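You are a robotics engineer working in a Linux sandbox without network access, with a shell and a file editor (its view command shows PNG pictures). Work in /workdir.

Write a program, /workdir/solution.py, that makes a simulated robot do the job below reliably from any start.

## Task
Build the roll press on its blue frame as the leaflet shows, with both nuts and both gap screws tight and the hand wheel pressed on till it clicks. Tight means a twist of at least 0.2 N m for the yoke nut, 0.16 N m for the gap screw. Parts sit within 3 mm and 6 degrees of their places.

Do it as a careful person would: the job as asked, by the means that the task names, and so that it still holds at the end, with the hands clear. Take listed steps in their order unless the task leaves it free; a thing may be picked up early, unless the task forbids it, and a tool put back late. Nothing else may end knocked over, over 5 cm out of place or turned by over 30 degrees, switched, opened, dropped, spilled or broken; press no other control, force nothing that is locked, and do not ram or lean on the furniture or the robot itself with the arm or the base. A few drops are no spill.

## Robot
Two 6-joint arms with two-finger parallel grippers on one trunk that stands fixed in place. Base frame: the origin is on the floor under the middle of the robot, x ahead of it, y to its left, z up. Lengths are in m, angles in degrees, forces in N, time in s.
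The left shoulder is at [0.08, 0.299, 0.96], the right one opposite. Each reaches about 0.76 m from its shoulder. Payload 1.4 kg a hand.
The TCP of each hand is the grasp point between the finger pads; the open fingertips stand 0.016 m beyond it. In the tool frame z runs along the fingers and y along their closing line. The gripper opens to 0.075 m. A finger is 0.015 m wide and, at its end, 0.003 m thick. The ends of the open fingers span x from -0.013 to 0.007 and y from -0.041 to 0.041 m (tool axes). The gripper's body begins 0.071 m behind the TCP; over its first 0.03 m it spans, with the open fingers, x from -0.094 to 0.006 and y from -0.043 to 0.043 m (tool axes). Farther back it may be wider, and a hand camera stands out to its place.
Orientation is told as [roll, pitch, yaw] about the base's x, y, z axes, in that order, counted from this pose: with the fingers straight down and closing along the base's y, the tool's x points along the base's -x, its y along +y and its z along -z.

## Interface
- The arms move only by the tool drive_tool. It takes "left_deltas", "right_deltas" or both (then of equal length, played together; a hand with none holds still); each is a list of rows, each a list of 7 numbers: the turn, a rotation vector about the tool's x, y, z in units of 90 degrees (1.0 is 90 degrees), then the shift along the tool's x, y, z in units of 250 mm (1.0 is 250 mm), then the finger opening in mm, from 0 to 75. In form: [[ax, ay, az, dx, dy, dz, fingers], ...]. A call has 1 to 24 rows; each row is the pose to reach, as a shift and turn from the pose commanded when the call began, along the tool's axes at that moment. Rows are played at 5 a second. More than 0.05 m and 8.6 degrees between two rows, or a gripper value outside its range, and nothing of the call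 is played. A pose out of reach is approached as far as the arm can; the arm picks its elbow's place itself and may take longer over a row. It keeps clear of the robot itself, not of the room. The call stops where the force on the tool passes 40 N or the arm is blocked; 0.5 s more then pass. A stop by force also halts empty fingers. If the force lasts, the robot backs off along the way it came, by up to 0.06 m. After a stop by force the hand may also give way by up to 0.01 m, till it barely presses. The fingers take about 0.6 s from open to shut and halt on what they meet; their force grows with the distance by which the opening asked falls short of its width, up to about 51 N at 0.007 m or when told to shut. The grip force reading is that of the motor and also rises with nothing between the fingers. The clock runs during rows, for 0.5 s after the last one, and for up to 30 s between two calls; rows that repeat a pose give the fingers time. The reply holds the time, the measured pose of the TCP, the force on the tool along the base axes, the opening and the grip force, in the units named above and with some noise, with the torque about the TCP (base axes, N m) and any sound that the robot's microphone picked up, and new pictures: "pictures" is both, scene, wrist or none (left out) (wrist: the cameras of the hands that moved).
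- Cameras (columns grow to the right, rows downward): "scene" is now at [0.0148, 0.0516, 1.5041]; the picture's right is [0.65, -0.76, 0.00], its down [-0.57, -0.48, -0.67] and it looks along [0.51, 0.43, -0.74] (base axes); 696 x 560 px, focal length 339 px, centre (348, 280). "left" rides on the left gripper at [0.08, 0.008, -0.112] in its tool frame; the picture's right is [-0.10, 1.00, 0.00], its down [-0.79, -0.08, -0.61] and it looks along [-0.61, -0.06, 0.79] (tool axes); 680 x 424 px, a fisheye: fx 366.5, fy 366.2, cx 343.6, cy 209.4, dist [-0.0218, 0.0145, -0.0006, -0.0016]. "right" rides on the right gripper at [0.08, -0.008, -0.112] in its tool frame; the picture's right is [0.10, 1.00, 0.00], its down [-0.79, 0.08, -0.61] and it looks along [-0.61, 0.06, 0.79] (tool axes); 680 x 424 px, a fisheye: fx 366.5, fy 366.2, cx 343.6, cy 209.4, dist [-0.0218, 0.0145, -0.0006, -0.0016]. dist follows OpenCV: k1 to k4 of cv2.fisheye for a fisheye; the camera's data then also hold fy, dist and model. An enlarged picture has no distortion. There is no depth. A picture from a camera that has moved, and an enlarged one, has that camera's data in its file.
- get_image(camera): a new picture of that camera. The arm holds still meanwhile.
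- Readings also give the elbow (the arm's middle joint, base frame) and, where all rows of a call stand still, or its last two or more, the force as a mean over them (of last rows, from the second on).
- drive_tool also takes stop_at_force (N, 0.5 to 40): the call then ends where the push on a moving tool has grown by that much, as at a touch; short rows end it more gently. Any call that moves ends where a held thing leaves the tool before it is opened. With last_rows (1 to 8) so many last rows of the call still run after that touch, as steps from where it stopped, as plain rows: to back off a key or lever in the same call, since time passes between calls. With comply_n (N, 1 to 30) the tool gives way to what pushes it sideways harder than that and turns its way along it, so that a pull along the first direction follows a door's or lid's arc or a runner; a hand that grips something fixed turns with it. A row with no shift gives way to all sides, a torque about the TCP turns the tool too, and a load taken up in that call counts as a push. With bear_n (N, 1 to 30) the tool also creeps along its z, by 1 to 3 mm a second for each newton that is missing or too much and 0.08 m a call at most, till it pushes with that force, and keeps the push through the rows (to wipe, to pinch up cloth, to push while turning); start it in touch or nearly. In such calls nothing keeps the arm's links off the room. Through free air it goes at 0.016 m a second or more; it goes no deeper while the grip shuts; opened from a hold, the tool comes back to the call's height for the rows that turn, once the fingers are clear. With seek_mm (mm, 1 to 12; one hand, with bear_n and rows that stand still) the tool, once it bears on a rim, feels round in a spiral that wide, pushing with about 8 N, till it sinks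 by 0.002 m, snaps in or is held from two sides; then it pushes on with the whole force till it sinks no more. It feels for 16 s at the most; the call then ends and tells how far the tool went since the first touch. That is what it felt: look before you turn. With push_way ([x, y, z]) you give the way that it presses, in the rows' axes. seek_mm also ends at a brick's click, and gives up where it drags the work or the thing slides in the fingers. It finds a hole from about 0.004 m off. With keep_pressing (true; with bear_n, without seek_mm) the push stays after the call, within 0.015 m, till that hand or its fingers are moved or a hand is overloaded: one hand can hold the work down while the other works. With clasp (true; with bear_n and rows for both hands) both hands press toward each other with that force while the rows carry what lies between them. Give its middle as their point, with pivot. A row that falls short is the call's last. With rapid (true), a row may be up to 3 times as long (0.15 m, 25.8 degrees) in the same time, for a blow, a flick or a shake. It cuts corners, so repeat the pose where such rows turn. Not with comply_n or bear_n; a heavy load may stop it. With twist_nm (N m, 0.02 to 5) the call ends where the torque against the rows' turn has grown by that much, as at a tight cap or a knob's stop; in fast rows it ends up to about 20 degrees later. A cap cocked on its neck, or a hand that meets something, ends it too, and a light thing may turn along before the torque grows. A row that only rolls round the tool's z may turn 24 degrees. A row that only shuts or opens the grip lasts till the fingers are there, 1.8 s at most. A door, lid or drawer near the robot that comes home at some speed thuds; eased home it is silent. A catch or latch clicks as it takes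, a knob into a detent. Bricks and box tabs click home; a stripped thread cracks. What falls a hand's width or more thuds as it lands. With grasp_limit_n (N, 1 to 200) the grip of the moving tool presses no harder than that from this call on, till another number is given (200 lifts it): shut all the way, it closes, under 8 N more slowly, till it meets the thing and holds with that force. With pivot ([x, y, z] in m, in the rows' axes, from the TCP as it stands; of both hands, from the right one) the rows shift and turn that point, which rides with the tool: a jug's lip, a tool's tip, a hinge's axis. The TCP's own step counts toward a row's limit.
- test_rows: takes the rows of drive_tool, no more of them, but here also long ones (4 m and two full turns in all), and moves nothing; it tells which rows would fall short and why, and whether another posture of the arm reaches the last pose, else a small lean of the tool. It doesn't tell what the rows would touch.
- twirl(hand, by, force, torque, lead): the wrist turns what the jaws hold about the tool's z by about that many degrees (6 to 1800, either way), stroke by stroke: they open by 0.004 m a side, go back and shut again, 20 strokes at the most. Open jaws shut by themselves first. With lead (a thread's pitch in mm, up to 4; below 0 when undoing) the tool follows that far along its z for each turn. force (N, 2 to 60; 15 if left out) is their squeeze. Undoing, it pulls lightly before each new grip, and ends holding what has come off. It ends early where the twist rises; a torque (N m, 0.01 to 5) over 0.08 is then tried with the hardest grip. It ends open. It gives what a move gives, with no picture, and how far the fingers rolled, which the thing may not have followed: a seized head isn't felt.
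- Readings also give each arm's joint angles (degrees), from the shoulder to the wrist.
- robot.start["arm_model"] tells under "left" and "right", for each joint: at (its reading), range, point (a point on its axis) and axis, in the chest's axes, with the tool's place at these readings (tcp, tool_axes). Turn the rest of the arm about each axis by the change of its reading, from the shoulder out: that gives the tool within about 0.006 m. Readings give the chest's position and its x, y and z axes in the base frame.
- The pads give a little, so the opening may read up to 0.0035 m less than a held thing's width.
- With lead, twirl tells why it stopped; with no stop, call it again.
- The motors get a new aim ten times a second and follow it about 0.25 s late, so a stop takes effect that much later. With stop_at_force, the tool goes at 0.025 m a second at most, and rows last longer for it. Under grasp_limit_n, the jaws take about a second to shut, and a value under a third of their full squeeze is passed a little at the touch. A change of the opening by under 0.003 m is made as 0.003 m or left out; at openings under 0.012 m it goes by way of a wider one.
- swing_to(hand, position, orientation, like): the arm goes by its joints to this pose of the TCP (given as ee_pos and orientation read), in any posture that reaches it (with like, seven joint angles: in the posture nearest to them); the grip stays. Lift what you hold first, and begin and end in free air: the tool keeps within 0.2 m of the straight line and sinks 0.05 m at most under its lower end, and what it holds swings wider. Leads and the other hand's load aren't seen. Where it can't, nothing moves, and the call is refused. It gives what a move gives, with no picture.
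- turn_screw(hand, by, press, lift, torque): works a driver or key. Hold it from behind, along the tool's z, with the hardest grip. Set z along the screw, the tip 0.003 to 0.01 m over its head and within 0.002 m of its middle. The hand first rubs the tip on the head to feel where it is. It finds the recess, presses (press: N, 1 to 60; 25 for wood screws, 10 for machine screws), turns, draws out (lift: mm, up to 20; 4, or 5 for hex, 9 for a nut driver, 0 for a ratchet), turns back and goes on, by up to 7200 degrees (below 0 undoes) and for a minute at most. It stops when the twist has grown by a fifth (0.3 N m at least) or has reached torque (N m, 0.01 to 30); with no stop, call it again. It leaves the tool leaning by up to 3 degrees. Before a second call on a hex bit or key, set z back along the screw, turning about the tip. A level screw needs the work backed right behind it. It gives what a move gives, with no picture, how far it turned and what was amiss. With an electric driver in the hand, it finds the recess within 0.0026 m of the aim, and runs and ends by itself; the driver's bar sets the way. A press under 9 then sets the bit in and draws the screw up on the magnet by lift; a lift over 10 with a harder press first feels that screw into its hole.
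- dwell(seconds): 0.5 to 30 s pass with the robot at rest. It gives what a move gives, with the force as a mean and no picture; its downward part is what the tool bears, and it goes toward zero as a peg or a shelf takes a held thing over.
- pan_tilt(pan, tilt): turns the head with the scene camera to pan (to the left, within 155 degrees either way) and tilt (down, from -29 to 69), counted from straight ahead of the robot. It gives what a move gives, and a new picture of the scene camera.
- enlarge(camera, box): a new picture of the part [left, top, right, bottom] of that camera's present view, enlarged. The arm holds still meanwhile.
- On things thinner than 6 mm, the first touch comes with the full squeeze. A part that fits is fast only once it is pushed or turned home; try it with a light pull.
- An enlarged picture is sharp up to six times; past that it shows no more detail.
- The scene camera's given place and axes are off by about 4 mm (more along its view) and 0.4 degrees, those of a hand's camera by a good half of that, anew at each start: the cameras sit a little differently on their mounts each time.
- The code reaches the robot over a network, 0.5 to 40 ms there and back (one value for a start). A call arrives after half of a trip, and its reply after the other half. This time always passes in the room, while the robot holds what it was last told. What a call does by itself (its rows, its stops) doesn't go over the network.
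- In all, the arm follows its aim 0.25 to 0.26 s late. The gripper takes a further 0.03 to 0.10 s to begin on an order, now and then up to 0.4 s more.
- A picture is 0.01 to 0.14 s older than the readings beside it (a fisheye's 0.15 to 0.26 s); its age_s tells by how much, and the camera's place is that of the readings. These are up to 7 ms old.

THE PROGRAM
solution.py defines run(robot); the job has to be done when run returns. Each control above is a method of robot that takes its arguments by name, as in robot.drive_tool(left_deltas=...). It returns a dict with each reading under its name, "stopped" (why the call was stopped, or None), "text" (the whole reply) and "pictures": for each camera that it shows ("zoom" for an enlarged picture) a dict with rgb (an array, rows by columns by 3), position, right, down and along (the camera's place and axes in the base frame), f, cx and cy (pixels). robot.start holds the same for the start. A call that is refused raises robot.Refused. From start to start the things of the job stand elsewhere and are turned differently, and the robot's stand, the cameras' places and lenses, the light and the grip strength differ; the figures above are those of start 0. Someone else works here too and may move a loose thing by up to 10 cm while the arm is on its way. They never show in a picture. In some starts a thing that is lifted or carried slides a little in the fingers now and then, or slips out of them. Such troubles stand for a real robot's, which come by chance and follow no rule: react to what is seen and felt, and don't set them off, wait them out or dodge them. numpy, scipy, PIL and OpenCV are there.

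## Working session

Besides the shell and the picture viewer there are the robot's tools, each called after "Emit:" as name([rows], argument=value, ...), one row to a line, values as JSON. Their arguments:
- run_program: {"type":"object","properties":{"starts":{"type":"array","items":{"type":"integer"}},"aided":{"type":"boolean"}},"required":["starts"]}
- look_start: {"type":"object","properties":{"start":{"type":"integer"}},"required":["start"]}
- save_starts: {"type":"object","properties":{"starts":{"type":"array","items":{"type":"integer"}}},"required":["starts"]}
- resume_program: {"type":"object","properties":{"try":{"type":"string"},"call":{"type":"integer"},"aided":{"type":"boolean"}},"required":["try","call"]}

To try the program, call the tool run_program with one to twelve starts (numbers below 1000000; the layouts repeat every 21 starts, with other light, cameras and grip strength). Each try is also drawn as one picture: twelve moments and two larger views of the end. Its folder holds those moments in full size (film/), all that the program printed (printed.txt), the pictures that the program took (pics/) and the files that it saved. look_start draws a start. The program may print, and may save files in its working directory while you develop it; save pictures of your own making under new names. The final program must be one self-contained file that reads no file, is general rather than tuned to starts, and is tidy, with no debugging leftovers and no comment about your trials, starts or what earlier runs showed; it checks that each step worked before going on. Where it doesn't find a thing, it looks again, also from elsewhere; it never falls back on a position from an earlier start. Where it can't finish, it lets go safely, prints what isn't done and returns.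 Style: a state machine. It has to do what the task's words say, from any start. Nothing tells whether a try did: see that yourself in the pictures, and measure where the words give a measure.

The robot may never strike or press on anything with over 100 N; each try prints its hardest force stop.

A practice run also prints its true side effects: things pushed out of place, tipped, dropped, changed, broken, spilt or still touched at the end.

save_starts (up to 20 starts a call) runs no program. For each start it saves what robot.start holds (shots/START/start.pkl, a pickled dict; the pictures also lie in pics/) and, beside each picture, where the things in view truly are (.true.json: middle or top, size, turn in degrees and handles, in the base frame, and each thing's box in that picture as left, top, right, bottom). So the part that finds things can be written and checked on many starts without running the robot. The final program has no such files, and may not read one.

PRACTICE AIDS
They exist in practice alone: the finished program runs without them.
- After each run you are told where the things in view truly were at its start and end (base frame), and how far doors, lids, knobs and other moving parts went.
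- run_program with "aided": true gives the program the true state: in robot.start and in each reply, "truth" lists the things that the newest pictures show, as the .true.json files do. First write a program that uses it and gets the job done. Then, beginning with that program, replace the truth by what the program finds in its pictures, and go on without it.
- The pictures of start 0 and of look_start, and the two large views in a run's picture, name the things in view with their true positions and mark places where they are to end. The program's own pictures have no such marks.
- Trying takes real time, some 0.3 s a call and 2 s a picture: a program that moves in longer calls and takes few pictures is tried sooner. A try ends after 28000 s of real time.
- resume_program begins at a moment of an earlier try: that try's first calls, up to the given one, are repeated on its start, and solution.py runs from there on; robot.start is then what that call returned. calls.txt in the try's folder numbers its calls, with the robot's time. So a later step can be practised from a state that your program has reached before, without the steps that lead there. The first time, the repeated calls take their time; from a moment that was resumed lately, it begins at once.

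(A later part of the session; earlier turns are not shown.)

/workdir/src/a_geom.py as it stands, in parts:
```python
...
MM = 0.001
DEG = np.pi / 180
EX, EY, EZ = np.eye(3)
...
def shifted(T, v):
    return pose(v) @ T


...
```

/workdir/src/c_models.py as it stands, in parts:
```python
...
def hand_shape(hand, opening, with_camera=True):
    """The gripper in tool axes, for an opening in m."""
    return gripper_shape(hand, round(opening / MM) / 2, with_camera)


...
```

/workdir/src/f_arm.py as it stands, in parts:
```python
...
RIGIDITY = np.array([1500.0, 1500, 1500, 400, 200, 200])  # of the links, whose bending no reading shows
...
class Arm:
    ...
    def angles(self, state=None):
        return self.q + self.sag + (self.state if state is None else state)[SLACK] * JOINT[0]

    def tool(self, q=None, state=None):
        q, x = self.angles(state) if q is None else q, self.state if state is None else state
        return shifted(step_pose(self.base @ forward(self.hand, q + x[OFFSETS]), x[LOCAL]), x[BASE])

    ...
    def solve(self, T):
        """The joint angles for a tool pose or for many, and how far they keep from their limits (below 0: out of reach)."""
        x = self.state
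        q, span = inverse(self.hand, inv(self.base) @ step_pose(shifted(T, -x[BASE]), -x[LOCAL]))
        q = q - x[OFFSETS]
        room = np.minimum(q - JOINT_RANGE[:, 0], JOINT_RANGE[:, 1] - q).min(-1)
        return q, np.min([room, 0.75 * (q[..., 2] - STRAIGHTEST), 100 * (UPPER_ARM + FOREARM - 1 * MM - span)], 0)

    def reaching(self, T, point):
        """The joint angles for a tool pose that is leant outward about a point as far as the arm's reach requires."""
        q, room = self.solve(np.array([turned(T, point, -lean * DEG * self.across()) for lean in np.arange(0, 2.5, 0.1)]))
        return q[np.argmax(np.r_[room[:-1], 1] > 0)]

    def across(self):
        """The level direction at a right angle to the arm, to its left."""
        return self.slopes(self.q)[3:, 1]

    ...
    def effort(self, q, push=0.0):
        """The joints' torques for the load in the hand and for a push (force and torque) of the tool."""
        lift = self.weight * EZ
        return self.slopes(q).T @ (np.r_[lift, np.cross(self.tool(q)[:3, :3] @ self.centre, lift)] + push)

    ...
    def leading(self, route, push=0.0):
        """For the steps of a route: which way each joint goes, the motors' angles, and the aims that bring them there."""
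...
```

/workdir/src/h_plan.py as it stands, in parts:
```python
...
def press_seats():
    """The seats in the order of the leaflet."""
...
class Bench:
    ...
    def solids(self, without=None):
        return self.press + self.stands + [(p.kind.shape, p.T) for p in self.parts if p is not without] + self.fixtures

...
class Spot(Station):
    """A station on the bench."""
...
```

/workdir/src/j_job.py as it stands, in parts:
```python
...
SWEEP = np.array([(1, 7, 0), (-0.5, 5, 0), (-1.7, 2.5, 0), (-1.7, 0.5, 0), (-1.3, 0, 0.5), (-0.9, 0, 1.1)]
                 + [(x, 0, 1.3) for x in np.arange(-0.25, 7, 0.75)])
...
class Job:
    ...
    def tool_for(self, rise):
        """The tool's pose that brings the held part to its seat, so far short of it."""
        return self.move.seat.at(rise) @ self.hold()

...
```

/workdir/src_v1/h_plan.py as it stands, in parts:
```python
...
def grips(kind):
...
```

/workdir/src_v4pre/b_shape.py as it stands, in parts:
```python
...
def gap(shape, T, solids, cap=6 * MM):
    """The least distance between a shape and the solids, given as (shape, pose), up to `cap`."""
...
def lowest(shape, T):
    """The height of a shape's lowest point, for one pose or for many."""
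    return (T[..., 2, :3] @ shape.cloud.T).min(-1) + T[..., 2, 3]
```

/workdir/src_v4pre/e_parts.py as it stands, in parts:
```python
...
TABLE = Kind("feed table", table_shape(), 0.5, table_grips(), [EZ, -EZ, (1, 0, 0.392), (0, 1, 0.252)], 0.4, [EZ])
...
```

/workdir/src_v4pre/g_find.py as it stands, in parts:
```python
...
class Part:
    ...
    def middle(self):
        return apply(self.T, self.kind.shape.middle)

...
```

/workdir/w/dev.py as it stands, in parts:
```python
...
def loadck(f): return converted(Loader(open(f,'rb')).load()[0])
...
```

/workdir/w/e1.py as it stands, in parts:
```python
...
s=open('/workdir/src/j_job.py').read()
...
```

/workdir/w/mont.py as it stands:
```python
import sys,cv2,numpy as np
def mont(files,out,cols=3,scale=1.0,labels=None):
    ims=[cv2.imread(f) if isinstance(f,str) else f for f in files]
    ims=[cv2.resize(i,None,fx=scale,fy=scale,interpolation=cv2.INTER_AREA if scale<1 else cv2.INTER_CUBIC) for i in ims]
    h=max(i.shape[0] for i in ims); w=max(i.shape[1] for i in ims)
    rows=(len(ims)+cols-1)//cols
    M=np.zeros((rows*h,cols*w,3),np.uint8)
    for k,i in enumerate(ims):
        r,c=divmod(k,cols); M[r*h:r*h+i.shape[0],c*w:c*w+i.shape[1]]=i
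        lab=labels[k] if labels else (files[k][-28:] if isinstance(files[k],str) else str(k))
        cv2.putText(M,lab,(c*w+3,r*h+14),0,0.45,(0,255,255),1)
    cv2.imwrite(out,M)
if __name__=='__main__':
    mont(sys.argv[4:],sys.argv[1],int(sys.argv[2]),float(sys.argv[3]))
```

```bash
cd /workdir && cat > w/t103.py <<'E'
exec(open('/workdir/w/dev.py').read())
L=pickle.load(open('/workdir/runs/060_start223/log.pkl','rb'))
job=loadck('/workdir/runs/060_start223/c0919_slide_on.ck')
arm,seat=job.move.arm,job.move.seat
e=[e for e in L if e['n']==926][-1]; arm.state=e['state']; arm.q=e['q']; arm.sag=-arm.effort(arm.q)/RIGIDITY
shift=np.zeros(3)
out, tip = np.cross(arm.across(), EZ), seat.tip(seat.entry) + shift
steps = shift + SWEEP[:, :2] @ [out, EZ] * MM
route = np.array([arm.reaching(shifted(job.tool_for(seat.entry), step), tip) for step in steps])
route[:, [0, 4, 5]] = arm.angles()[[0, 4, 5]]
pushes = SWEEP[1:, 2:] * np.r_[-EZ, np.cross(tip - arm.tool(route[-1])[:3, 3], -EZ)]
w,m,a=arm.leading(route,pushes)
for i in range(len(w)): print(i,SWEEP[i+1,0],w[i,1:4],m[i,1:4]/DEG,a[i,1:4]/DEG)
E
export OMP_NUM_THREADS=1; python3 w/t103.py; cat w/t98.py; grep -n "PRESS" src_v2/*.py | head; grep -v "settled\|locate" runs/045_start237/notes.txt | tail -40 | cut -c1-220
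```

```text
0 -0.5 [-1.  1. -1.] [72.33 33.   28.63] [69.64 33.51 27.28]
1 -1.7 [-1.  1. -1.] [71.65 34.93 27.38] [68.96 35.44 26.03]
2 -1.7 [ 1.  1. -1.] [71.72 35.24 27.  ] [73.54 35.75 25.65]
3 -1.3 [ 1. -1.  1.] [71.98 34.84 27.14] [73.98 33.88 28.25]
4 -0.9 [ 1. -1.  1.] [72.23 34.35 27.38] [74.45 33.59 28.88]
5 -0.25 [ 1. -1.  1.] [72.63 33.54 27.79] [74.94 32.83 29.42]
6 0.5 [ 1. -1.  1.] [73.13 32.55 28.29] [75.43 31.85 29.91]
7 1.25 [ 1. -1.  1.] [73.65 31.51 28.81] [75.95 30.81 30.44]
8 2.0 [ 1. -1.  1.] [74.2  30.4  29.37] [76.51 29.7  30.99]
9 2.75 [ 1. -1.  1.] [74.79 29.22 29.96] [77.1  28.52 31.59]
10 3.5 [ 1. -1.  1.] [75.42 27.93 30.61] [77.74 27.23 32.23]
11 4.25 [ 1. -1.  1.] [76.12 26.52 31.32] [78.44 25.82 32.94]
12 5.0 [ 1. -1.  1.] [76.91 24.94 32.12] [79.23 24.24 33.74]
13 5.75 [ 1. -1.  1.] [77.28 24.23 32.35] [79.61 23.53 33.98]
14 6.5 [-1.  1. -1.] [77.16 24.56 31.94] [75.13 25.34 31.53]
exec(open('/workdir/w/dev.py').read())
import time
for r in sorted(glob.glob('runs/045_*')+glob.glob('runs/043_*')):
    txt=open(r+'/notes.txt').read().splitlines()
    l=[x for x in txt if x.endswith('== choose rear feed table')]
    if not l: continue
    job=loadck(f"{r}/c{int(l[0][1:].split()[0]):04d}_choose.ck"); seat=[s for s in press_seats() if s.name=='rear feed table'][0]; t0=time.time()
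    m=best_move(job.arms,[p for p in job.bench.parts if p.kind is seat.kind],seat,job.bench,[])
    if m is None: print(r[-3:],'NONE'); continue
    arm=[a for a in job.arms if a.hand[0]==m.note[1][-1][0]][0]; g=seat.kind.grips[m.note[1][-1][1]]
    print(r[-3:],m.note[:2],'tilt',round(np.degrees(np.arccos(-g.T[2,2])),1),'J3',[round(arm.solve(seat.at(x*MM)@g.T)[0][2]/DEG) for x in (7,17,30,40,55,72)],round(time.time()-t0,1),flush=True)
[1317 2520s] STOPPED drive_tool stopped in row 13 (right hand): the held thing left the tool; the commanded pose is now the measured one
[1317 2520s] HEARD thud
[1317 2520s] TROUBLE a part slipped out of the fingers
[1317 2520s] == recover front feed table
[1317 2520s] == survey front feed table
[1328 2529s] stock 2 of 2 [] [('feed t', [146, -119], 0.68, [0.9, 0.0, 0.4])]
[1328 2529s] == choose front feed table
[1328 2529s] TROUBLE no arm can bring the front feed table to its place
[1328 2529s] == recover front feed table
[1328 2529s] == survey front feed table
[1336 2529s] stock 2 of 2 [] []
[1336 2529s] == choose front feed table
[1336 2529s] TROUBLE no arm can bring the front feed table to its place
[1336 2529s] == recover front feed table
[1336 2529s] == survey front feed table
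[1344 2529s] stock 2 of 2 [] []
[1344 2529s] == choose front feed table
[1344 2529s] TROUBLE no arm can bring the front feed table to its place
[1344 2529s] == recover front feed table
[1344 2529s] == survey front feed table
[1352 2529s] stock 2 of 2 [] []
[1352 2529s] == choose front feed table
[1352 2529s] TROUBLE no arm can bring the front feed table to its place
[1352 2529s] == recover front feed table
[1352 2529s] == survey front feed table
[1360 2529s] stock 2 of 2 [] []
[1360 2529s] == choose front feed table
[1360 2529s] TROUBLE no arm can bring the front feed table to its place
[1360 2529s] == recover front feed table
[1360 2529s] == survey front feed table
[1368 2529s] stock 2 of 2 [] []
[1368 2529s] == choose front feed table
[1368 2529s] TROUBLE no arm can bring the front feed table to its place
[1368 2529s] == recover front feed table
[1368 2529s] == survey front feed table
[1376 2529s] stock 2 of 2 [] []
[1376 2529s] == choose front feed table
[1376 2529s] TROUBLE no arm can bring the front feed table to its place
[1376 2529s] == recover front feed table
[1376 2529s] == finish front feed table
```

```bash
cd /workdir && cat src/h_plan.py
```

```text
# ---------------------------------------------------------------- what goes where

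class Seat:
    """A place for a part. Counted back along `way`: from where it comes straight on, where it meets its guides,
    and how far short it may be let go. On its way there it may be swung back about the wrist by some degrees,
    so that the fingers pass behind the gap screws, and above these as much again, which eases the reach."""

    def __init__(self, kind, name, T, approach, entry=0.0, drop=0.0, way=-EZ, swing=0.0):
        self.kind, self.name, self.T, self.way = kind, name, T, way
        self.approach, self.entry, self.drop, self.swing = approach * MM, entry * MM, drop * MM, swing * DEG

    def at(self, rise):
        swing = self.swing * ramp(rise, self.entry + 7.5 * MM, self.entry + 11 * MM)
        lean = swing + self.swing * ramp(rise, 40 * MM, 72 * MM)
        return shifted(turned(self.T, apply(self.T, self.kind.shape.middle), -lean * EY), 0.14 * swing * EX - rise * self.way)

    def rise(self, T):
        """How far short of the seat the part is at T."""
        return float((apply(self.T, self.kind.shape.middle) - apply(T, self.kind.shape.middle)) @ self.way)

    def tip(self, rise):
        """The point of the part that must find the guides."""
        T, shape = self.at(rise), self.kind.shape
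        lead = 0 if self.kind in ROLLS else ((shape.cloud - shape.middle) @ (self.way @ T[:3, :3])).max()
        return apply(T, shape.middle) + lead * self.way


def press_seats():
    """The seats in the order of the leaflet."""
    lower, upper = SILL_TOP + HALF_HIGH, SILL_TOP + HALF_HIGH + DOUBLE_HIGH
    yoke_top, over = POST_TOP + YOKE_HIGH, turned(np.eye(4), HALF.shape.middle, np.pi * EY)

    def seat(kind, name, x, y, z, clear, guides, drop=0, turn=np.eye(4), swing=0):
        return Seat(kind, name, pose(np.array([x, y, z]) * MM) @ turn, clear - z, guides - z, drop, -EZ, swing)

    def pair(kind, name, x, z, guides, drop=0, turn=np.eye(4)):
        return [seat(kind, f"{side} {name}", -s * x, s * STAND_Y, z, STUD_TOP + 8, guides, drop, turn) for side, s in SIDE.items()]

    return [*pair(HALF, "lower half bearing", 0, SILL_TOP, POST_TOP, 45),
            seat(LOWER_ROLL, "lower roll", 0, 0, lower, STUD_TOP + 16, lower + 7),
            *pair(DOUBLE, "double bearing", 0, lower, POST_TOP, 28),
            seat(UPPER_ROLL, "upper roll", 0, 0, upper, STUD_TOP + 16, upper + 7),
            *pair(HALF, "upper half bearing", 0, upper, POST_TOP, 13, over),
            seat(YOKE, "yoke", 0, 0, POST_TOP, STUD_TOP + 20, STUD_TOP, 5),
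            *pair(NUT, "yoke nut", STUD_X, yoke_top, STUD_TOP),
            *pair(SCREW, "gap screw", 0, upper + HALF_HIGH, yoke_top),
            seat(TABLE, "rear feed table", BLOCK_X, 0, BLOCK_TOP, 107, PEG_TOP, 7.5, swing=4),
            seat(TABLE, "front feed table", -BLOCK_X, 0, BLOCK_TOP, 55, PEG_TOP, 5),
            Seat(WHEEL, "hand wheel", pose(np.array([0, -HUB_SEAT - HUB_END, upper]) * MM), SHAFT_END - HUB_SEAT + 10,
                 SHAFT_END - HUB_SEAT, 0, EY)]


class Bench:
    """What stands where: the press as far as it is built, the loose parts, their stands, the leaflet, the robot's chest."""

    def __init__(self, base, leaflet):
        self.base, self.fixtures = base, [(LEAFLET, leaflet), (CHEST, base)]
        self.press, self.parts, self.stands = [(FRAME, np.eye(4))], [], []
        self.top = list(FRAME.cloud[:4, :2])  # points that are known to lie on the bench

    def add(self, part):
        self.parts.append(part)
        self.top.append(part.middle()[:2])
        place = footing(part.T)
        if part.stand and all(norm((place - T)[:3, 3]) > 15 * MM for _, T in self.stands):
            self.stands.append((part.stand, place))

    def solids(self, without=None):
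        return self.press + self.stands + [(p.kind.shape, p.T) for p in self.parts if p is not without] + self.fixtures

    def free_spots(self, size, without, count=6):
        """Places with room for a part of this size, well apart, the roomiest first."""
        hull = cv2.convexHull(np.float32(self.top))
        grid = np.stack(np.meshgrid(*[np.arange(*span, 0.015) for span in BENCH_AREA.T]), -1).reshape(-1, 2)
        grid = grid[[cv2.pointPolygonTest(hull, tuple(p), True) > 0.01 for p in grid]]
        taken = np.vstack([apply(T, shape.skin)[:, :2] for shape, T in self.solids(without)])
        room = np.where((np.abs(grid) < FRAME.high[:2]).all(1), 0, cKDTree(taken).query(grid)[0])
        spots = []
        for i in np.argsort(0.15 * grid[:, 0] - np.minimum(room, size + 0.05)):
            if room[i] > min(size, 0.035) + 0.01 and all(norm(grid[i] - spot[:2]) > 0.07 for spot in spots):
                spots.append(np.r_[grid[i], 0])
        return spots[:count]


# ---------------------------------------------------------------- choosing arms and grips

FIRST_STROKE = 60 * DEG  # the least turn that the hand which brings a nut or screw must give it
STROKE_TURN, STROKE_PACE = 8 * DEG, np.array([5, 4, 5, 9, 9, 9]) * DEG  # of the tool and of the joints, in a row


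def posture_cost(arm, tools, steps):
    """For many tool poses: the cost of standing in each, and after each of the steps; inf where out of reach."""
    room = np.min([arm.solve(step @ tools)[1] for step in steps], 0)
    tilt = np.arctan2(-tools[..., 2, 0], -tools[..., 2, 2]) / DEG
    cost = 2 * (1 - ramp(room, 0, 15 * DEG)) ** 2 + 8 * (1 - ramp(room, 0, 5.4 * DEG)) + 2 * tools[..., 2, 1] ** 2
    return np.where(room < 0, np.inf, cost + 1.5 * (np.maximum(tilt - 20, 0) / 35) ** 2 + np.maximum(10 - tilt, 0) / 60)


def crowding(least, limit):
    """The cost of passing so near to something."""
    return np.inf if least < limit else 3 * max(0, 1 - least / (6 * MM)) ** 2


def hover_over(kind):
    """How far the hand rises from a grip until the part, or the fingers, are clear."""
    return {SCREW: 40, WHEEL: 55, YOKE: 30}.get(kind, 38) * MM


class Station:
    """A pose in which a part is taken or left. Its costs for each arm, grip and turn of the part count the arm's
    posture at first; what the hand may run into is added where a plan asks for it."""

    def __init__(self, arms, kind, T, steps, solids, holds):
        self.arms, self.kind, self.T, self.solids, self.holds = arms, kind, T, solids, holds
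        self.costs, self.checked = np.full((len(arms),) + holds.shape[:2], np.inf, np.float32), {}
        tools = T @ holds
        fit = (tools[..., 2, 2] < -0.2) & (np.abs(tools[..., 2, 1]) < 0.65)
        fit[fit] = lowest(hand_shape("left", 0), tools[fit]) > -0.5 * MM
        for costs, arm in zip(self.costs, arms):
            costs[fit] = posture_cost(arm, tools[fit], steps)

    def check(self, a, g, grip):
        """The full cost of the cheapest turn for an arm and a grip, the hold, and the rise at which to let go."""
        t = int(self.costs[a, g].argmin())
        if (a, g, t) not in self.checked:
            cost, self.checked[a, g, t] = self.hindrance(self.arms[a].hand, grip, self.holds[g, t])
            self.costs[a, g, t] += cost
        return self.costs[a, g, t], self.holds[g, t], self.checked[a, g, t]

    def best(self, grip):
        """The same for the truly cheapest turn, where there is just one arm and one grip."""
        while (0, 0, self.costs[0, 0].argmin()) not in self.checked:
            self.check(0, 0, grip)
        return self.check(0, 0, grip)


class Spot(Station):
    """A station on the bench."""

    def __init__(self, arms, kind, T, solids, holds, vacant=False):
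        super().__init__(arms, kind, T, [np.eye(4), pose(hover_over(kind) * EZ)], solids, holds)
        self.vacant = vacant

    def hindrance(self, hand, grip, hold):
        if self.vacant and gap(self.kind.shape, self.T, self.solids, 10 * MM) < 10 * MM:
            self.costs[:] = np.inf
        shape, T = hand_shape(hand, grip.wide), self.T @ hold
        least = lowest(shape, T) + 2 * MM
        for rise in (0, 12, 25, 40):
            if least >= 1.5 * MM:
                least = min(least, gap(shape, shifted(T, rise * MM * EZ), self.solids + [(self.kind.shape, self.T)]))
        return crowding(least, 1.5 * MM), 0.0


class Berth(Station):
    """A station in the press. A threaded part must also be turned there. A seat that is hard to get at is worth
    a change of hands, so its costs weigh more."""

    def __init__(self, arms, seat, solids, holds):
        self.seat, self.weight = seat, 5 if seat.swing else 1
        self.turns = [turned(np.eye(4), seat.T[:3, 3], -a * FIRST_STROKE * EZ) for a in (0.5, 1) if seat.kind in THREADED]
        steps = [seat.at(rise) @ inv(seat.T) for rise in (seat.drop / 2, seat.approach / 2, seat.approach)] + self.turns
        super().__init__(arms, seat.kind, seat.T, steps, solids, holds)
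        self.costs *= self.weight

    def hindrance(self, hand, grip, hold):
        seat, shape = self.seat, hand_shape(hand, grip.loose)
        limit, passing = (-0.5 * MM, hand_shape(hand, grip.width)) if seat.kind is TABLE else (1.5 * MM, shape)
        least, best = 6 * MM, (np.inf, 0.0)
        rises = np.arange(seat.drop, seat.approach, 12 * MM)[1:]
        for T in [turn @ seat.T for turn in self.turns] + [seat.at(rise) for rise in [seat.drop, *rises, seat.approach]]:
            if least >= limit:
                least = min(least, gap(passing, T @ hold, self.solids))
        for rise in np.linspace(seat.drop, 0, 1 + min(12, int(seat.drop / MM))):
            if crowding(least, limit) < best[0]:
                least = min(least, gap(shape, seat.at(rise) @ hold, self.solids))
                best = min(best, (crowding(least, limit) + 2 * rise / max(seat.drop, MM), rise))
        return self.weight * best[0], best[1]


class Move:
    """An arm takes a part with a grip and brings it to a seat. `take` and `give` are the tool's poses in the part's axes."""

    def __init__(self, arm, grip, part, take, seat, give, release):
        self.arm, self.grip, self.part, self.take = arm, grip, part, take
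        self.seat, self.give, self.release = seat, give, release


def spare_seat(kind, T):
    return Seat(kind, "spare spot", T, hover_over(kind) / MM)


def spare_spots(arms, kind, bench, without, holds):
    """All the ways to lay a part down on a free place of the bench."""
    solids = bench.solids(without)
    return [Spot(arms, kind, pose(at, rot(yaw * EZ)) @ rest.T, solids, holds, True)
            for at in bench.free_spots(kind.shape.size, without) for rest in kind.rests if rest.stand is None
            for yaw in np.arange(0, rest.period - 1e-6, 15 * DEG)]


def cheapest_path(costs, sources, fees, regrip, legs):
    """From a table of costs by station and by grip, with the goal in its last row: the total, and the legs as
    (station, grip, station), from one of the first `sources` stations. `regrip` is the cost of each further leg."""
    stages = costs[sources:-1]
    ahead, values = [costs[-1] + fees], []
    for _ in range(legs - 1):
        values.append((stages + ahead[-1]).min(1))
        ahead.append((stages + values[-1][:, None]).min(0) + fees + regrip)
    totals = costs[:sources] + np.array(ahead)[:, None]
    left, here, grip = np.unravel_index(totals.argmin(), totals.shape)
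    path = []
    for leg in range(left - 1, -1, -1):
        stage = (stages[:, grip] + values[leg]).argmin()
        path.append((here, grip, sources + stage))
        here, grip = sources + stage, (stages[stage] + ahead[leg]).argmin()
    return totals.min(), path + [(here, grip, len(costs) - 1)]


def best_move(arms, parts, seat, bench, failed):
    """The first move on the cheapest way for one of the parts to the seat, or None. A part that no grip takes
    straight there is laid down on the way. Arms and grips that are listed as failed cost more."""
    kind, count, regrip = seat.kind, len(seat.kind.grips), 4 + 0.7 * seat.kind.weight
    fees = np.float32([grip.cost + 1.5 * failed.count((arm, grip)) for arm in arms for grip in kind.grips])
    stations = [Spot(arms, kind, part.T, bench.solids(part), kind.holds) for part in parts]
    goal = Berth(arms, seat, bench.solids(parts[0] if len(parts) == 1 else None), kind.holds)
    goal.costs[:, [grip.cost == MAKESHIFT for grip in kind.grips]] = np.inf
    goal.costs += np.float32([2 * sum(arm is other for other, _ in failed) for arm in arms])[:, None, None]
    bound, best = 50.0 + 15 * goal.weight, None
    for legs in (1, 4):
        if legs > 1 and bound > regrip + 4:
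            stations += spare_spots(arms, kind, bench, parts[0] if len(parts) == 1 else None, kind.holds)
        row = stations + [goal]
        costs = np.array([station.costs.min(-1).ravel() for station in row])
        for _ in range(1500):
            hope, path = cheapest_path(costs, len(parts), fees, regrip, legs if len(stations) > len(parts) else 1)
            if hope > bound - 0.3 * len(path):
                break
            ends = [[row[i].check(*divmod(k, count), kind.grips[k % count]) for i in (start, end)] for start, k, end in path]
            total = sum(take[0] + give[0] + fees[k] + regrip for (take, give), (_, k, _) in zip(ends, path)) - regrip
            if total < bound:
                (start, k, end), (take, give) = path[0], ends[0]
                target = seat if row[end] is goal else spare_seat(kind, row[end].T)
                bound, best = total, Move(arms[k // count], kind.grips[k % count], parts[start], take[1], target, *give[1:])
                best.note = round(float(total), 1), [(arms[k // count].hand[0], int(k % count)) for _, k, _ in path], _  # DEV
            for i in {i for start, _, end in path for i in (start, end)}:
                costs[i] = row[i].costs.min(-1).ravel()
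    return best


def present_holds(arm):
    return np.array([[turn @ arm.hold() for turn in arm.load.kind.turns]])


def revised_move(move, bench):
    """The move as it must be made with the part as it now lies in the hand; None if it cannot be made so."""
    cost, give, release = Berth([move.arm], move.seat, bench.solids(), present_holds(move.arm)).best(move.grip)
    return Move(move.arm, move.grip, move.part, move.take, move.seat, give, release) if cost < np.inf else None


def best_set_down(move, bench):
    """A move that lays the part, as the arm now holds it, on a free place of the bench; None if there is none."""
    arm, kind = move.arm, move.part.kind
    spots = spare_spots([arm], kind, bench, None, present_holds(arm))
    for _ in range(200 * bool(spots)):
        spot = min(spots, key=lambda s: s.costs.min() + 3 * (1 - s.T[2, :3] @ move.part.T[2, :3]))
        hope = spot.costs.min()
        cost, give, _ = spot.best(move.grip)
        if cost < hope + 0.3:
            return Move(arm, move.grip, move.part, move.take, spare_seat(kind, spot.T), give, 0.0)
    return None


class Winding:
    """How an arm turns a threaded part: with this grip, in strokes from the bearing `high` to `low`.
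    A stroke is as long as one call allows, and keeps the elbow well bent."""

    def __init__(self, arm, seat, grip, solids):
        self.arm, self.seat, self.grip = arm, seat, grip
        shape, bearings = hand_shape(arm.hand, grip.wide), np.arange(-160, 161, 5) * DEG
        poses = np.array([self.tool(bearing, 0) for bearing in bearings])
        q, room = arm.solve(poses)
        free = (np.minimum(room, arm.solve(shifted(poses, seat.approach * EZ))[1]) > 8 * DEG) & (q[:, 2] > 50 * DEG)
        free[free] = [gap(shape, T, solids) > 2.5 * MM for T in poses[free]]
        rows = np.maximum((np.abs(np.diff(q, axis=0)) / STROKE_PACE).max(1), 5 * DEG / STROKE_TURN)
        along = np.r_[0, np.cumsum(np.where(free[1:] & free[:-1], rows, 99))]
        ends = np.searchsorted(along, along + 17, "right") - 1
        first = np.argmax(bearings[ends] - bearings - 1e-3 * (along[ends] - along))
        self.low, self.high = bearings[first], bearings[ends[first]]

    def tool(self, bearing, rise):
        return self.seat.at(rise) @ pose(R=rot(bearing * EZ)) @ self.grip.T

    def arc(self, last, rise):
        """The joint angles from the present bearing to another, one set a row."""
        across = (inv(self.seat.T) @ self.arm.tool())[:3, 1]
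        bearings = np.linspace(np.arctan2(-across[0], across[1]), last, 40)
        route = self.arm.solve(np.array([self.tool(bearing, rise) for bearing in bearings]))[0]
        return paced(self.arm, route, STROKE_TURN, STROKE_PACE)


def best_winding(arms, seat, solids):
    """The arm and grip with the longest stroke; deep and upright grips are liked better."""
    usual = seat.kind.grips[0]
    grips = [Grip(apply(usual.T, usual.pad) / MM, 0, tilt, usual.width / MM, cost + 25 * (tilt / 70) ** 4, (0, depth))
             for tilt in (0, 20, 40, 50, 60, 70) for depth, cost in ((4, 0), (7, 6), (10, 22))]
    choices = [Winding(arm, seat, grip, solids) for grip in grips for arm in arms]
    return max(choices, key=lambda w: w.high - w.low - w.grip.cost * DEG)


# ---------------------------------------------------------------- routes

def ascent(arm, q, bodies, height):
    """The joint angles on the way up from q until everything in the hand is above `height`."""
    route = [q]
    while len(route) < 30 and min(lowest(shape, arm.tool(route[-1]) @ place) for shape, place in bodies) < height:
        q, room = arm.solve(shifted(arm.tool(route[-1]), 10 * MM * EZ))
        route.append(q if room > 3 * DEG else route[-1] - 1 * DEG * JOINT[1])
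    return route


def paced(arm, route, turn=6.5 * DEG, joints=6.5 * DEG):
    """The route in even steps, one a row, with a gentle start and end."""
    poses = [arm.tool(q) for q in route]
    steps = np.array([pose_step(a, b) for a, b in zip(poses, poses[1:])]).reshape(-1, 2, 3)
    lengths = np.c_[np.linalg.norm(steps, axis=2) / (32 * MM, turn), np.abs(np.diff(route, axis=0)) / joints]
    along = np.r_[0, np.cumsum(lengths.max(1) + 1e-6)]
    pace = np.ones(int(along[-1] + 2.3))
    pace[[0, -1]] = 0.35
    marks = np.cumsum(pace) / pace.sum() * along[-1]
    return np.array([np.interp(marks, along, joint) for joint in np.transpose(route)]).T


def way_back(arm, distance):
    """The route by which the arm came, backward, up to where the tool was so far from here."""
    route = [arm.angles()]
    for q in arm.trail[::-1]:
        route.append(q)
        if norm((arm.tool(q) - arm.tool())[:3, 3]) > distance:
            break
    return paced(arm, route)


def passage(arm, goal, solids, berth):
    """The lowest route to the joint angles `goal` that keeps the hand and its load so far from the solids."""
    def room(q):
        T = arm.tool(q)
        return min(min(gap(shape, T @ place, solids, berth + 5 * MM), lowest(shape, T @ place)) for shape, place in bodies)

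    bodies = [(hand_shape(arm.hand, max(arm.opening, arm.width)), np.eye(4))]
    if arm.load:
        bodies.append((arm.load.kind.shape, inv(arm.hold())))
    start = arm.angles()
    near = norm((arm.tool(goal) - arm.tool())[:2, 3]) < 50 * MM
    routes = []
    for height in np.array([0] * near + [80, 110, 140, 170, 200, 240]) * MM:
        up, down = ascent(arm, start, bodies, height), ascent(arm, goal, bodies, height)
        across = np.linspace(up[-1], down[-1], 3 + int(np.abs(up[-1] - down[-1]).max() / (2 * DEG)))
        route = up + list(across[1:-1]) + down[::-1]
        least = min(room(q) for q in across)
        routes.append((least, route))
        if least >= (min(room(start), room(goal)) - 1 * MM if height == 0 else berth):
            return paced(arm, route)
    return paced(arm, max(routes, key=lambda r: r[0])[1])


def vantage(arm, target, solids, turn, least_tilt, distance):
    """A tool pose from which the hand camera looks straight at the target, turned so far from the arm's own
    direction; None if the arm reaches none."""
    toward = target - apply(arm.base, shoulder(arm.hand))
    for tilt in np.arange(least_tilt, 61, 5) * DEG:
        R = tool_axes(tilt, np.arctan2(toward[1], toward[0]) + turn * DEG)
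        T = pose(target - R @ (arm.mount[:3, 3] + distance * arm.mount[:3, 2]), R)
        shape = hand_shape(arm.hand, 75 * MM)
        if arm.solve(T)[1] > 10 * DEG and min(lowest(shape, T), gap(shape, T, solids, 40 * MM)) >= 40 * MM:
            return T
    return None
```

```bash
cd /workdir && cat src/e_parts.py; ls runs/045_start237/*.ck | tail -30 | head -12
```

```text
# ---------------------------------------------------------------- kinds of parts

class Rest:
    """A way in which a part lies: its pose over the origin, the turn after which it looks the same again, its stand,
    and whether parts are laid out so."""

    def __init__(self, T, period, stand, usual):
        self.T, self.period, self.stand, self.usual = T, period, stand, usual


class Grip:
    """The tool's pose in a part's axes, with a spot of the finger pads (x, z) on a point of the part."""

    def __init__(self, point, bearing, tilt, width, cost=0.0, pad=(0, 8), play=6):
        self.pad, self.width, self.cost = np.array([pad[0], 0, pad[1]]) * MM, width * MM, cost
        self.T = pose(np.array(point) * MM, tool_axes(tilt * DEG, bearing * DEG)) @ pose(-self.pad)
        self.wide, self.loose = min(width + 14, 75) * MM, (width + play) * MM


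class Kind:
    """A kind of part. A half turn about each of `flips`, or any turn about `axle`, leaves it as it is; its rim has
    so many `lobes`. It can lie with any of `ups` pointing up, or so high on a stand. A fit is sure from the share `sure`."""

    def __init__(self, name, shape, weight, grips, ups, sure, flips=(), axle=None, lobes=1, stand=None, centre=None):
        self.name, self.shape, self.weight, self.grips, self.sure = name, shape, weight, grips, sure
        self.axle, self.centre = axle, shape.middle if centre is None else centre
        self.spin = np.zeros(6) if axle is None else np.r_[0, 0, 0, axle]
        self.turns = [np.eye(4)] + [turned(np.eye(4), shape.middle, np.pi * axis) for axis in flips]
        if axle is not None:
            self.turns = [pose(R=rot(a * DEG * axle)) for a in range(0, 360, 6)]
        spins = [pose(R=rot(a * 120 * DEG / lobes * axle)) for a in (-1, 1) if lobes > 1]
        slides = [pose(a * MM * axle) @ spin for a in (-3, 3) for spin in [np.eye(4)] + spins if lobes == TEETH]
        self.spins, self.guesses = spins, spins + slides
        self.holds = np.array([[turn @ grip.T for turn in self.turns] for grip in grips])
        self.rests = [self.lying(unit(up), stand is None and abs(up[2]) == 1) for up in ups]
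        if stand is not None:
            self.rests.insert(0, Rest(pose(stand[1] * MM * EZ), self.lying(EZ, True).period, stand[0], True))

    def lying(self, up, usual):
        R = rot(np.arccos(up[2]) * unit(np.cross(up, EZ) + 1e-9 * EY))
        T = pose(R=R) @ pose(-self.shape.middle)
        same = sum(up @ turn[:3, :3] @ up > 0.9999 for turn in self.turns)
        return Rest(shifted(T, -lowest(self.shape, T) * EZ), 2 * np.pi / same, None, usual)

    def own_turn(self, R):
        """The turn nearest to R that leaves the part as it is."""
        if self.axle is None:
            return max(self.turns, key=lambda turn: np.trace(turn[:3, :3].T @ R))
        u = np.roll(self.axle, 1)
        v = np.cross(self.axle, u)
        return pose(R=rot(self.axle * np.arctan2(v @ R @ u - u @ R @ v, u @ R @ u + v @ R @ v)))

    def freedoms(self, T):
        """The steps that the part can make as it lies, as columns: two shifts, a turn on the bench, and its spin."""
        up, none = T[2, :3], np.zeros(3)
        return np.array([np.r_[T[0, :3], none], np.r_[T[1, :3], none], np.r_[np.cross(self.shape.middle, up), up], self.spin]).T

    def doubt(self, T, shift_mm, turn_deg, height_mm=0.2):
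        """The covariance of the pose of a part that lies about at T."""
        F = self.freedoms(T) * (shift_mm * MM, shift_mm * MM, turn_deg * DEG, 8 * DEG)
        return F @ F.T + np.linalg.inv(spread(height_mm, 0.2 + 0.3 * height_mm))

    def levelled(self, T, fitted):
        """The pose nearest to `fitted` in which the part lies as it does at T."""
        for _ in range(2):
            F = self.freedoms(T)
            units = np.r_[1, 1, 1, [self.shape.size] * 3]
            x, y, turn, spin = np.linalg.lstsq(F * units[:, None], pose_step(T, fitted) * units, rcond=1e-4)[0]
            T = shifted(turned(T, apply(T, self.shape.middle), turn * EZ), (x, y, 0)) @ pose(R=rot(spin * F[3:, 3]))
        return T


def pinches(bearing, width, middle, spots, step=5, **options):
    """Grips from all round the closing line on the spots (x, y, z, cost), each from its own side of the part's middle."""
    return [Grip(spot[:3], bearing, tilt, width, spot[3], **options) for spot in spots for tilt in range(-180, 180, step)
            if np.subtract(spot[:3], middle) @ tool_axes(tilt * DEG, bearing * DEG)[:, 2] < 3]


def bearing_grips(high, faces):
    """On the side faces near a face that is given as (height, way into the part); or on the ends of a flange."""
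    spots = [(0, 5, 0)] + [(i * x, depth, cost) for x, depth, cost in ((6, 4.5, 0.2), (11, 3.5, 0.6), (9, 0, 1)) for i in (-1, 1)]
    sides = [(x, 0, z + way * depth, cost) for z, way in faces for x, depth, cost in spots]
    flanges = [(0, y, z + way * 5, MAKESHIFT) for z, way in faces for y in (-9, 9)]
    return pinches(0, 25, (0, 0, high / 2), sides) + pinches(90, 39.4, (0, 0, high / 2), flanges)


def roll_kind(name, long_end, weight, centre):
    grips = [Grip((0, 8, 0), bearing, tilt, 32.8, abs(tilt) / 60, (-3, 4)) for bearing in (-90, 90) for tilt in range(-10, 41, 10)]
    return Kind(name, roll_shape(long_end), weight, grips, [(0, -0.015, 1)], 0.35, (), EY, TEETH, (RACK, 31), centre * MM * EY)


def yoke_grips():
    tilts = range(-20, 71, 5)
    bar = [Grip((0, y, 12), bearing, tilt, 24.2, abs(y) / 15) for y in (0, -18, 18) for bearing in (-90, 90) for tilt in tilts]
    return bar + [Grip((x, y, 11), bearing, tilt, 24, 1.5) for x in (-26, 26) for y in (-66, 66) for bearing in (0, 180) for tilt in tilts]


def table_grips():
    """On the rails, the tray's ends or the foot. The grips on a far corner of the rails reach down behind the yoke."""
    rails = [(0, 0, 32, 0)] + [(i * x, 0, z, cost) for x, z, cost in ((9, 33, 0.3), (16, 35, 1)) for i in (-1, 1)]
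    corner = [Grip((20.9, 0, 36.8), 0, tilt, 54, 1.5 + 7 * max(0, tilt - 51), (2.3, 11), 3.2) for tilt in np.r_[36:52, 51.5, 52, 52.5]]
    ends = pinches(90, 41.8, (0, 0, 20), [(0, y, 32, 1.5) for y in (0, -18, 18)])
    foot = [g for bearing, width in ((0, 40), (90, 20)) for g in pinches(bearing, width, (0, 0, 20), [(0, 0, 6, MAKESHIFT)])]
    return pinches(0, 54, (0, 0, 20), rails) + corner + ends + foot


MAKESHIFT = 2.0  # a grip that costs just this much serves only to lay a part down differently
HALF = Kind("half bearing", bearing_shape(HALF_HIGH, False), 1.0, bearing_grips(HALF_HIGH, [(HALF_HIGH, -1), (0, 1)]),
            [EZ, -EZ, EX, EY], 0.55, [EZ])
DOUBLE = Kind("double bearing", bearing_shape(DOUBLE_HIGH, True), 2.0, bearing_grips(DOUBLE_HIGH, [(DOUBLE_HIGH, -1)]),
              [EZ, EX, EY], 0.55, [EX, EY, EZ])
LOWER_ROLL, UPPER_ROLL = roll_kind("lower roll", False, 6.7, 9), roll_kind("upper roll", True, 6.9, 6)
YOKE = Kind("yoke", add_yoke(Shape(1.8), 0).done(), 5.3, yoke_grips(), [EZ], 0.5)
NUT = Kind("yoke nut", nut_shape(), 0.5, pinches(0, 23.2, (0, 0, 10.5), [(0, 0, 13.5, 0), (0, 0, 8, 0.5)], pad=(1, 10)),
           [EZ, -EZ, EX], 0.42, (), EZ)
SCREW = Kind("gap screw", screw_shape(), 0.5, pinches(0, 30.2, (0, 0, 44), [(0, 0, 46, 0), (0, 0, 40, 1)]),
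             [(1, 0, 0.3), EX, -EZ], 0.42, (), EZ, 12, (SCREW_BLOCK, 4))
TABLE = Kind("feed table", table_shape(), 0.5, table_grips(), [EZ, -EZ, (1, 0, 0.392), (0, 1, 0.252)], 0.4, [EZ])
WHEEL = Kind("hand wheel", wheel_shape(), 0.5, pinches(90, 60.8, (0, 10, 0), [(0, 7, 0, 0), (0, 16, 0, 1)], 10, pad=(-3, 4)),
             [EY, -EY, EZ, (0, -1, 0.98)], 0.45, (), EY, 14, (CRADLE, 36))
KINDS = [HALF, DOUBLE, LOWER_ROLL, UPPER_ROLL, YOKE, NUT, SCREW, TABLE, WHEEL]
ROLLS, THREADED = (LOWER_ROLL, UPPER_ROLL), (NUT, SCREW)
runs/045_start237/c1293_lower.ck
runs/045_start237/c1293_release.ck
runs/045_start237/c1297_inspect.ck
runs/045_start237/c1303_choose.ck
runs/045_start237/c1303_complete.ck
runs/045_start237/c1303_pick.ck
runs/045_start237/c1316_carry.ck
runs/045_start237/c1317_recover.ck
runs/045_start237/c1317_survey.ck
runs/045_start237/c1328_choose.ck
runs/045_start237/c1328_recover.ck
runs/045_start237/c1328_survey.ck
```

View /workdir/runs/045_start237/film.png

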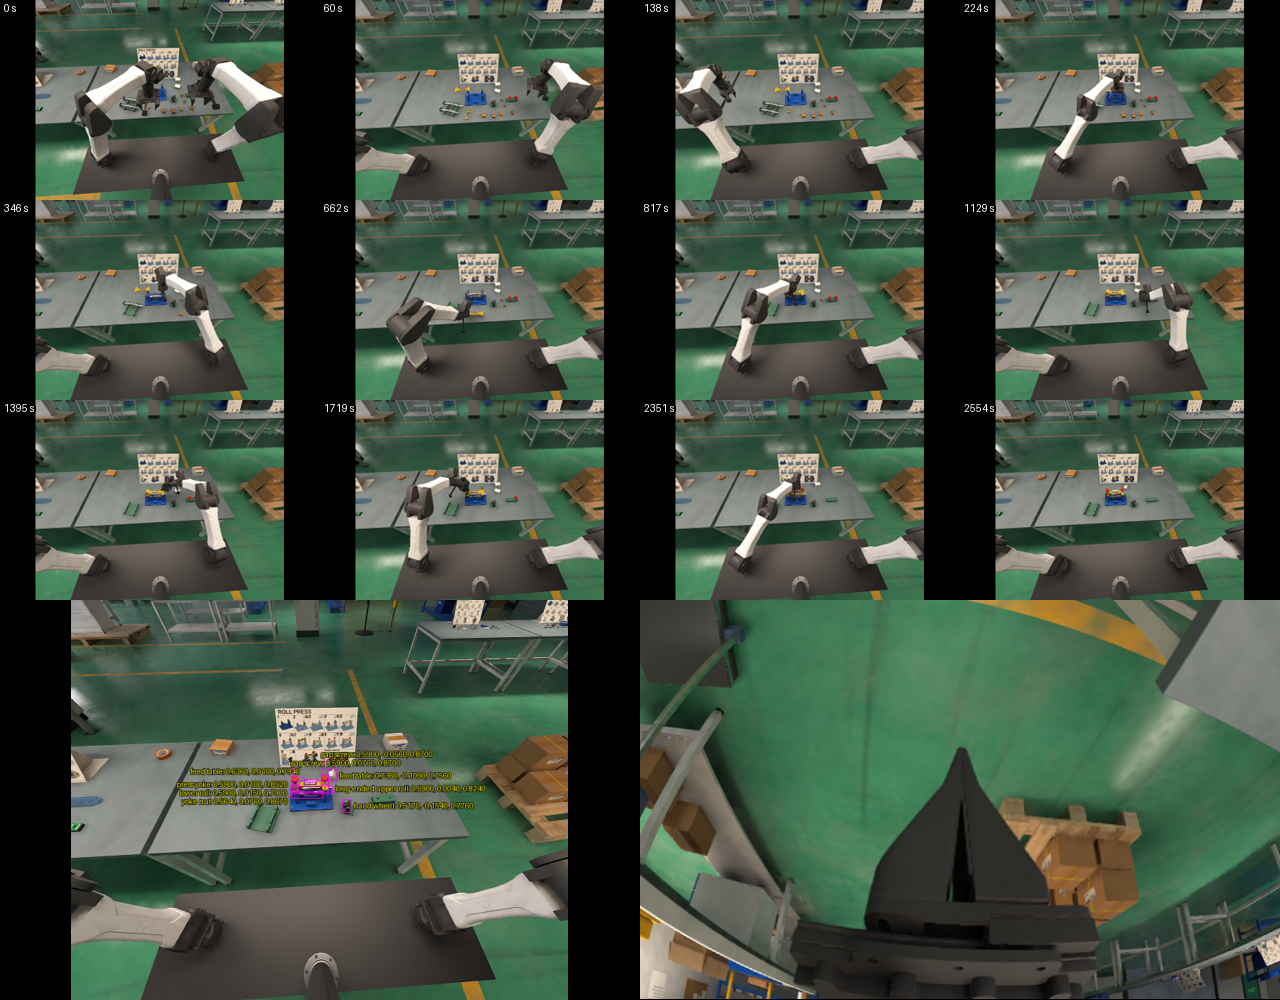

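```bash
cd /workdir && cat > w/t104.py <<'E'
exec(open('/workdir/w/dev.py').read())
job=loadck('runs/045_start237/c1328_choose.ck')
seat=[s for s in press_seats() if s.name=='front feed table'][0]
p=[p for p in job.bench.parts if p.kind is TABLE][0]
print(p.T, p.middle())
sp=Spot(job.arms,TABLE,p.T,job.bench.solids(p),TABLE.holds)
print([a.hand for a in job.arms], np.isfinite(sp.costs).sum((1,2)))
for a,g,t in zip(*np.nonzero(np.isfinite(sp.costs))):
    T=p.T@TABLE.holds[g,t]; gr=TABLE.grips[g]; sh=hand_shape(job.arms[a].hand,gr.wide)
    print(a,g,t,round(float(sp.costs[a,g,t]),1),gr.width,T[:3,2],T[:3,1],'low',round(lowest(sh,T)/MM,1),'gap',[round(gap(sh,shifted(T,r*MM*EZ),sp.solids)/MM,1) for r in (0,25)],[round(gap(sh,shifted(T,r*MM*EZ),[(TABLE.shape,p.T)])/MM,1) for r in (0,12,25,40)])
# reach only
tools=p.T@TABLE.holds
for a in job.arms:
    room=a.solve(tools)[1]; ok=(room>0)&(tools[...,2,2]<-0.1)
    print(a.hand, ok.sum())
    for g,t in list(zip(*np.nonzero(ok)))[::6]:
        T=tools[g,t]; print('  ',g,t,TABLE.grips[g].width,T[:3,2],T[:3,1],round(room[g,t]/DEG),round(lowest(hand_shape('left',0),T)/MM,1))
E
export OMP_NUM_THREADS=1; python3 w/t104.py 2>&1 | head -70; grep -n "def table_shape" -A16 src/c_models.py
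```

```text
[[ 0.08 -0.97 -0.21  0.15]
 [ 0.36  0.22 -0.91 -0.1 ]
 [ 0.93  0.    0.36  0.01]
 [ 0.    0.    0.    1.  ]] [ 0.15 -0.12  0.02]
['left', 'right'] [0 0]
left 0
right 44
   226 0 0.0418 [ 0.99  0.1  -0.12] [-0.08 -0.36 -0.93] 11 -43.8
   232 0 0.0418 [ 0.79  0.55 -0.28] [-0.08 -0.36 -0.93] 8 -22.7
   249 1 0.0418 [ 0.84  0.48 -0.26] [0.08 0.36 0.93] 24 -3.7
   261 0 0.0418 [ 0.79  0.55 -0.28] [-0.08 -0.36 -0.93] 8 -22.7
   276 1 0.0418 [ 0.73  0.62 -0.3 ] [0.08 0.36 0.93] 22 -0.5
   282 1 0.0418 [ 0.97  0.18 -0.15] [0.08 0.36 0.93] 32 -11.4
   320 0 0.0418 [ 0.88  0.41 -0.23] [-0.08 -0.36 -0.93] 10 -30.1
   326 0 0.0418 [ 0.53  0.78 -0.34] [-0.08 -0.36 -0.93] 0 -7.8
120:def table_shape():
121-    s = Shape(1.5)
122-    s.box((-10, 10), (-20, 20), (0, 27.8), "white", 0.1)
123-    s.box((-20.9, 20.9), (-27, 27), (27.8, 30.8), "white", 0.2)
124-    for y in mirrored(24, 27):
125-        s.box((-20.9, 20.9), y, (30.8, 36.8), "white", 0.2)
126-    return s.done()
127-
128-
129-def wheel_shape():
130-    s = Shape(1.5)
131-    s.star((0, 0, 0), EY, 14, 31.2, 3, 14, "black")
132-    s.rod((0, 14, 0), EY, HUB_END - 14, 12, "black")
133-    s.rod((0, 0, 0), -EY, 1.6, 10, "steel")
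134-    return s.done()
135-
136-
```

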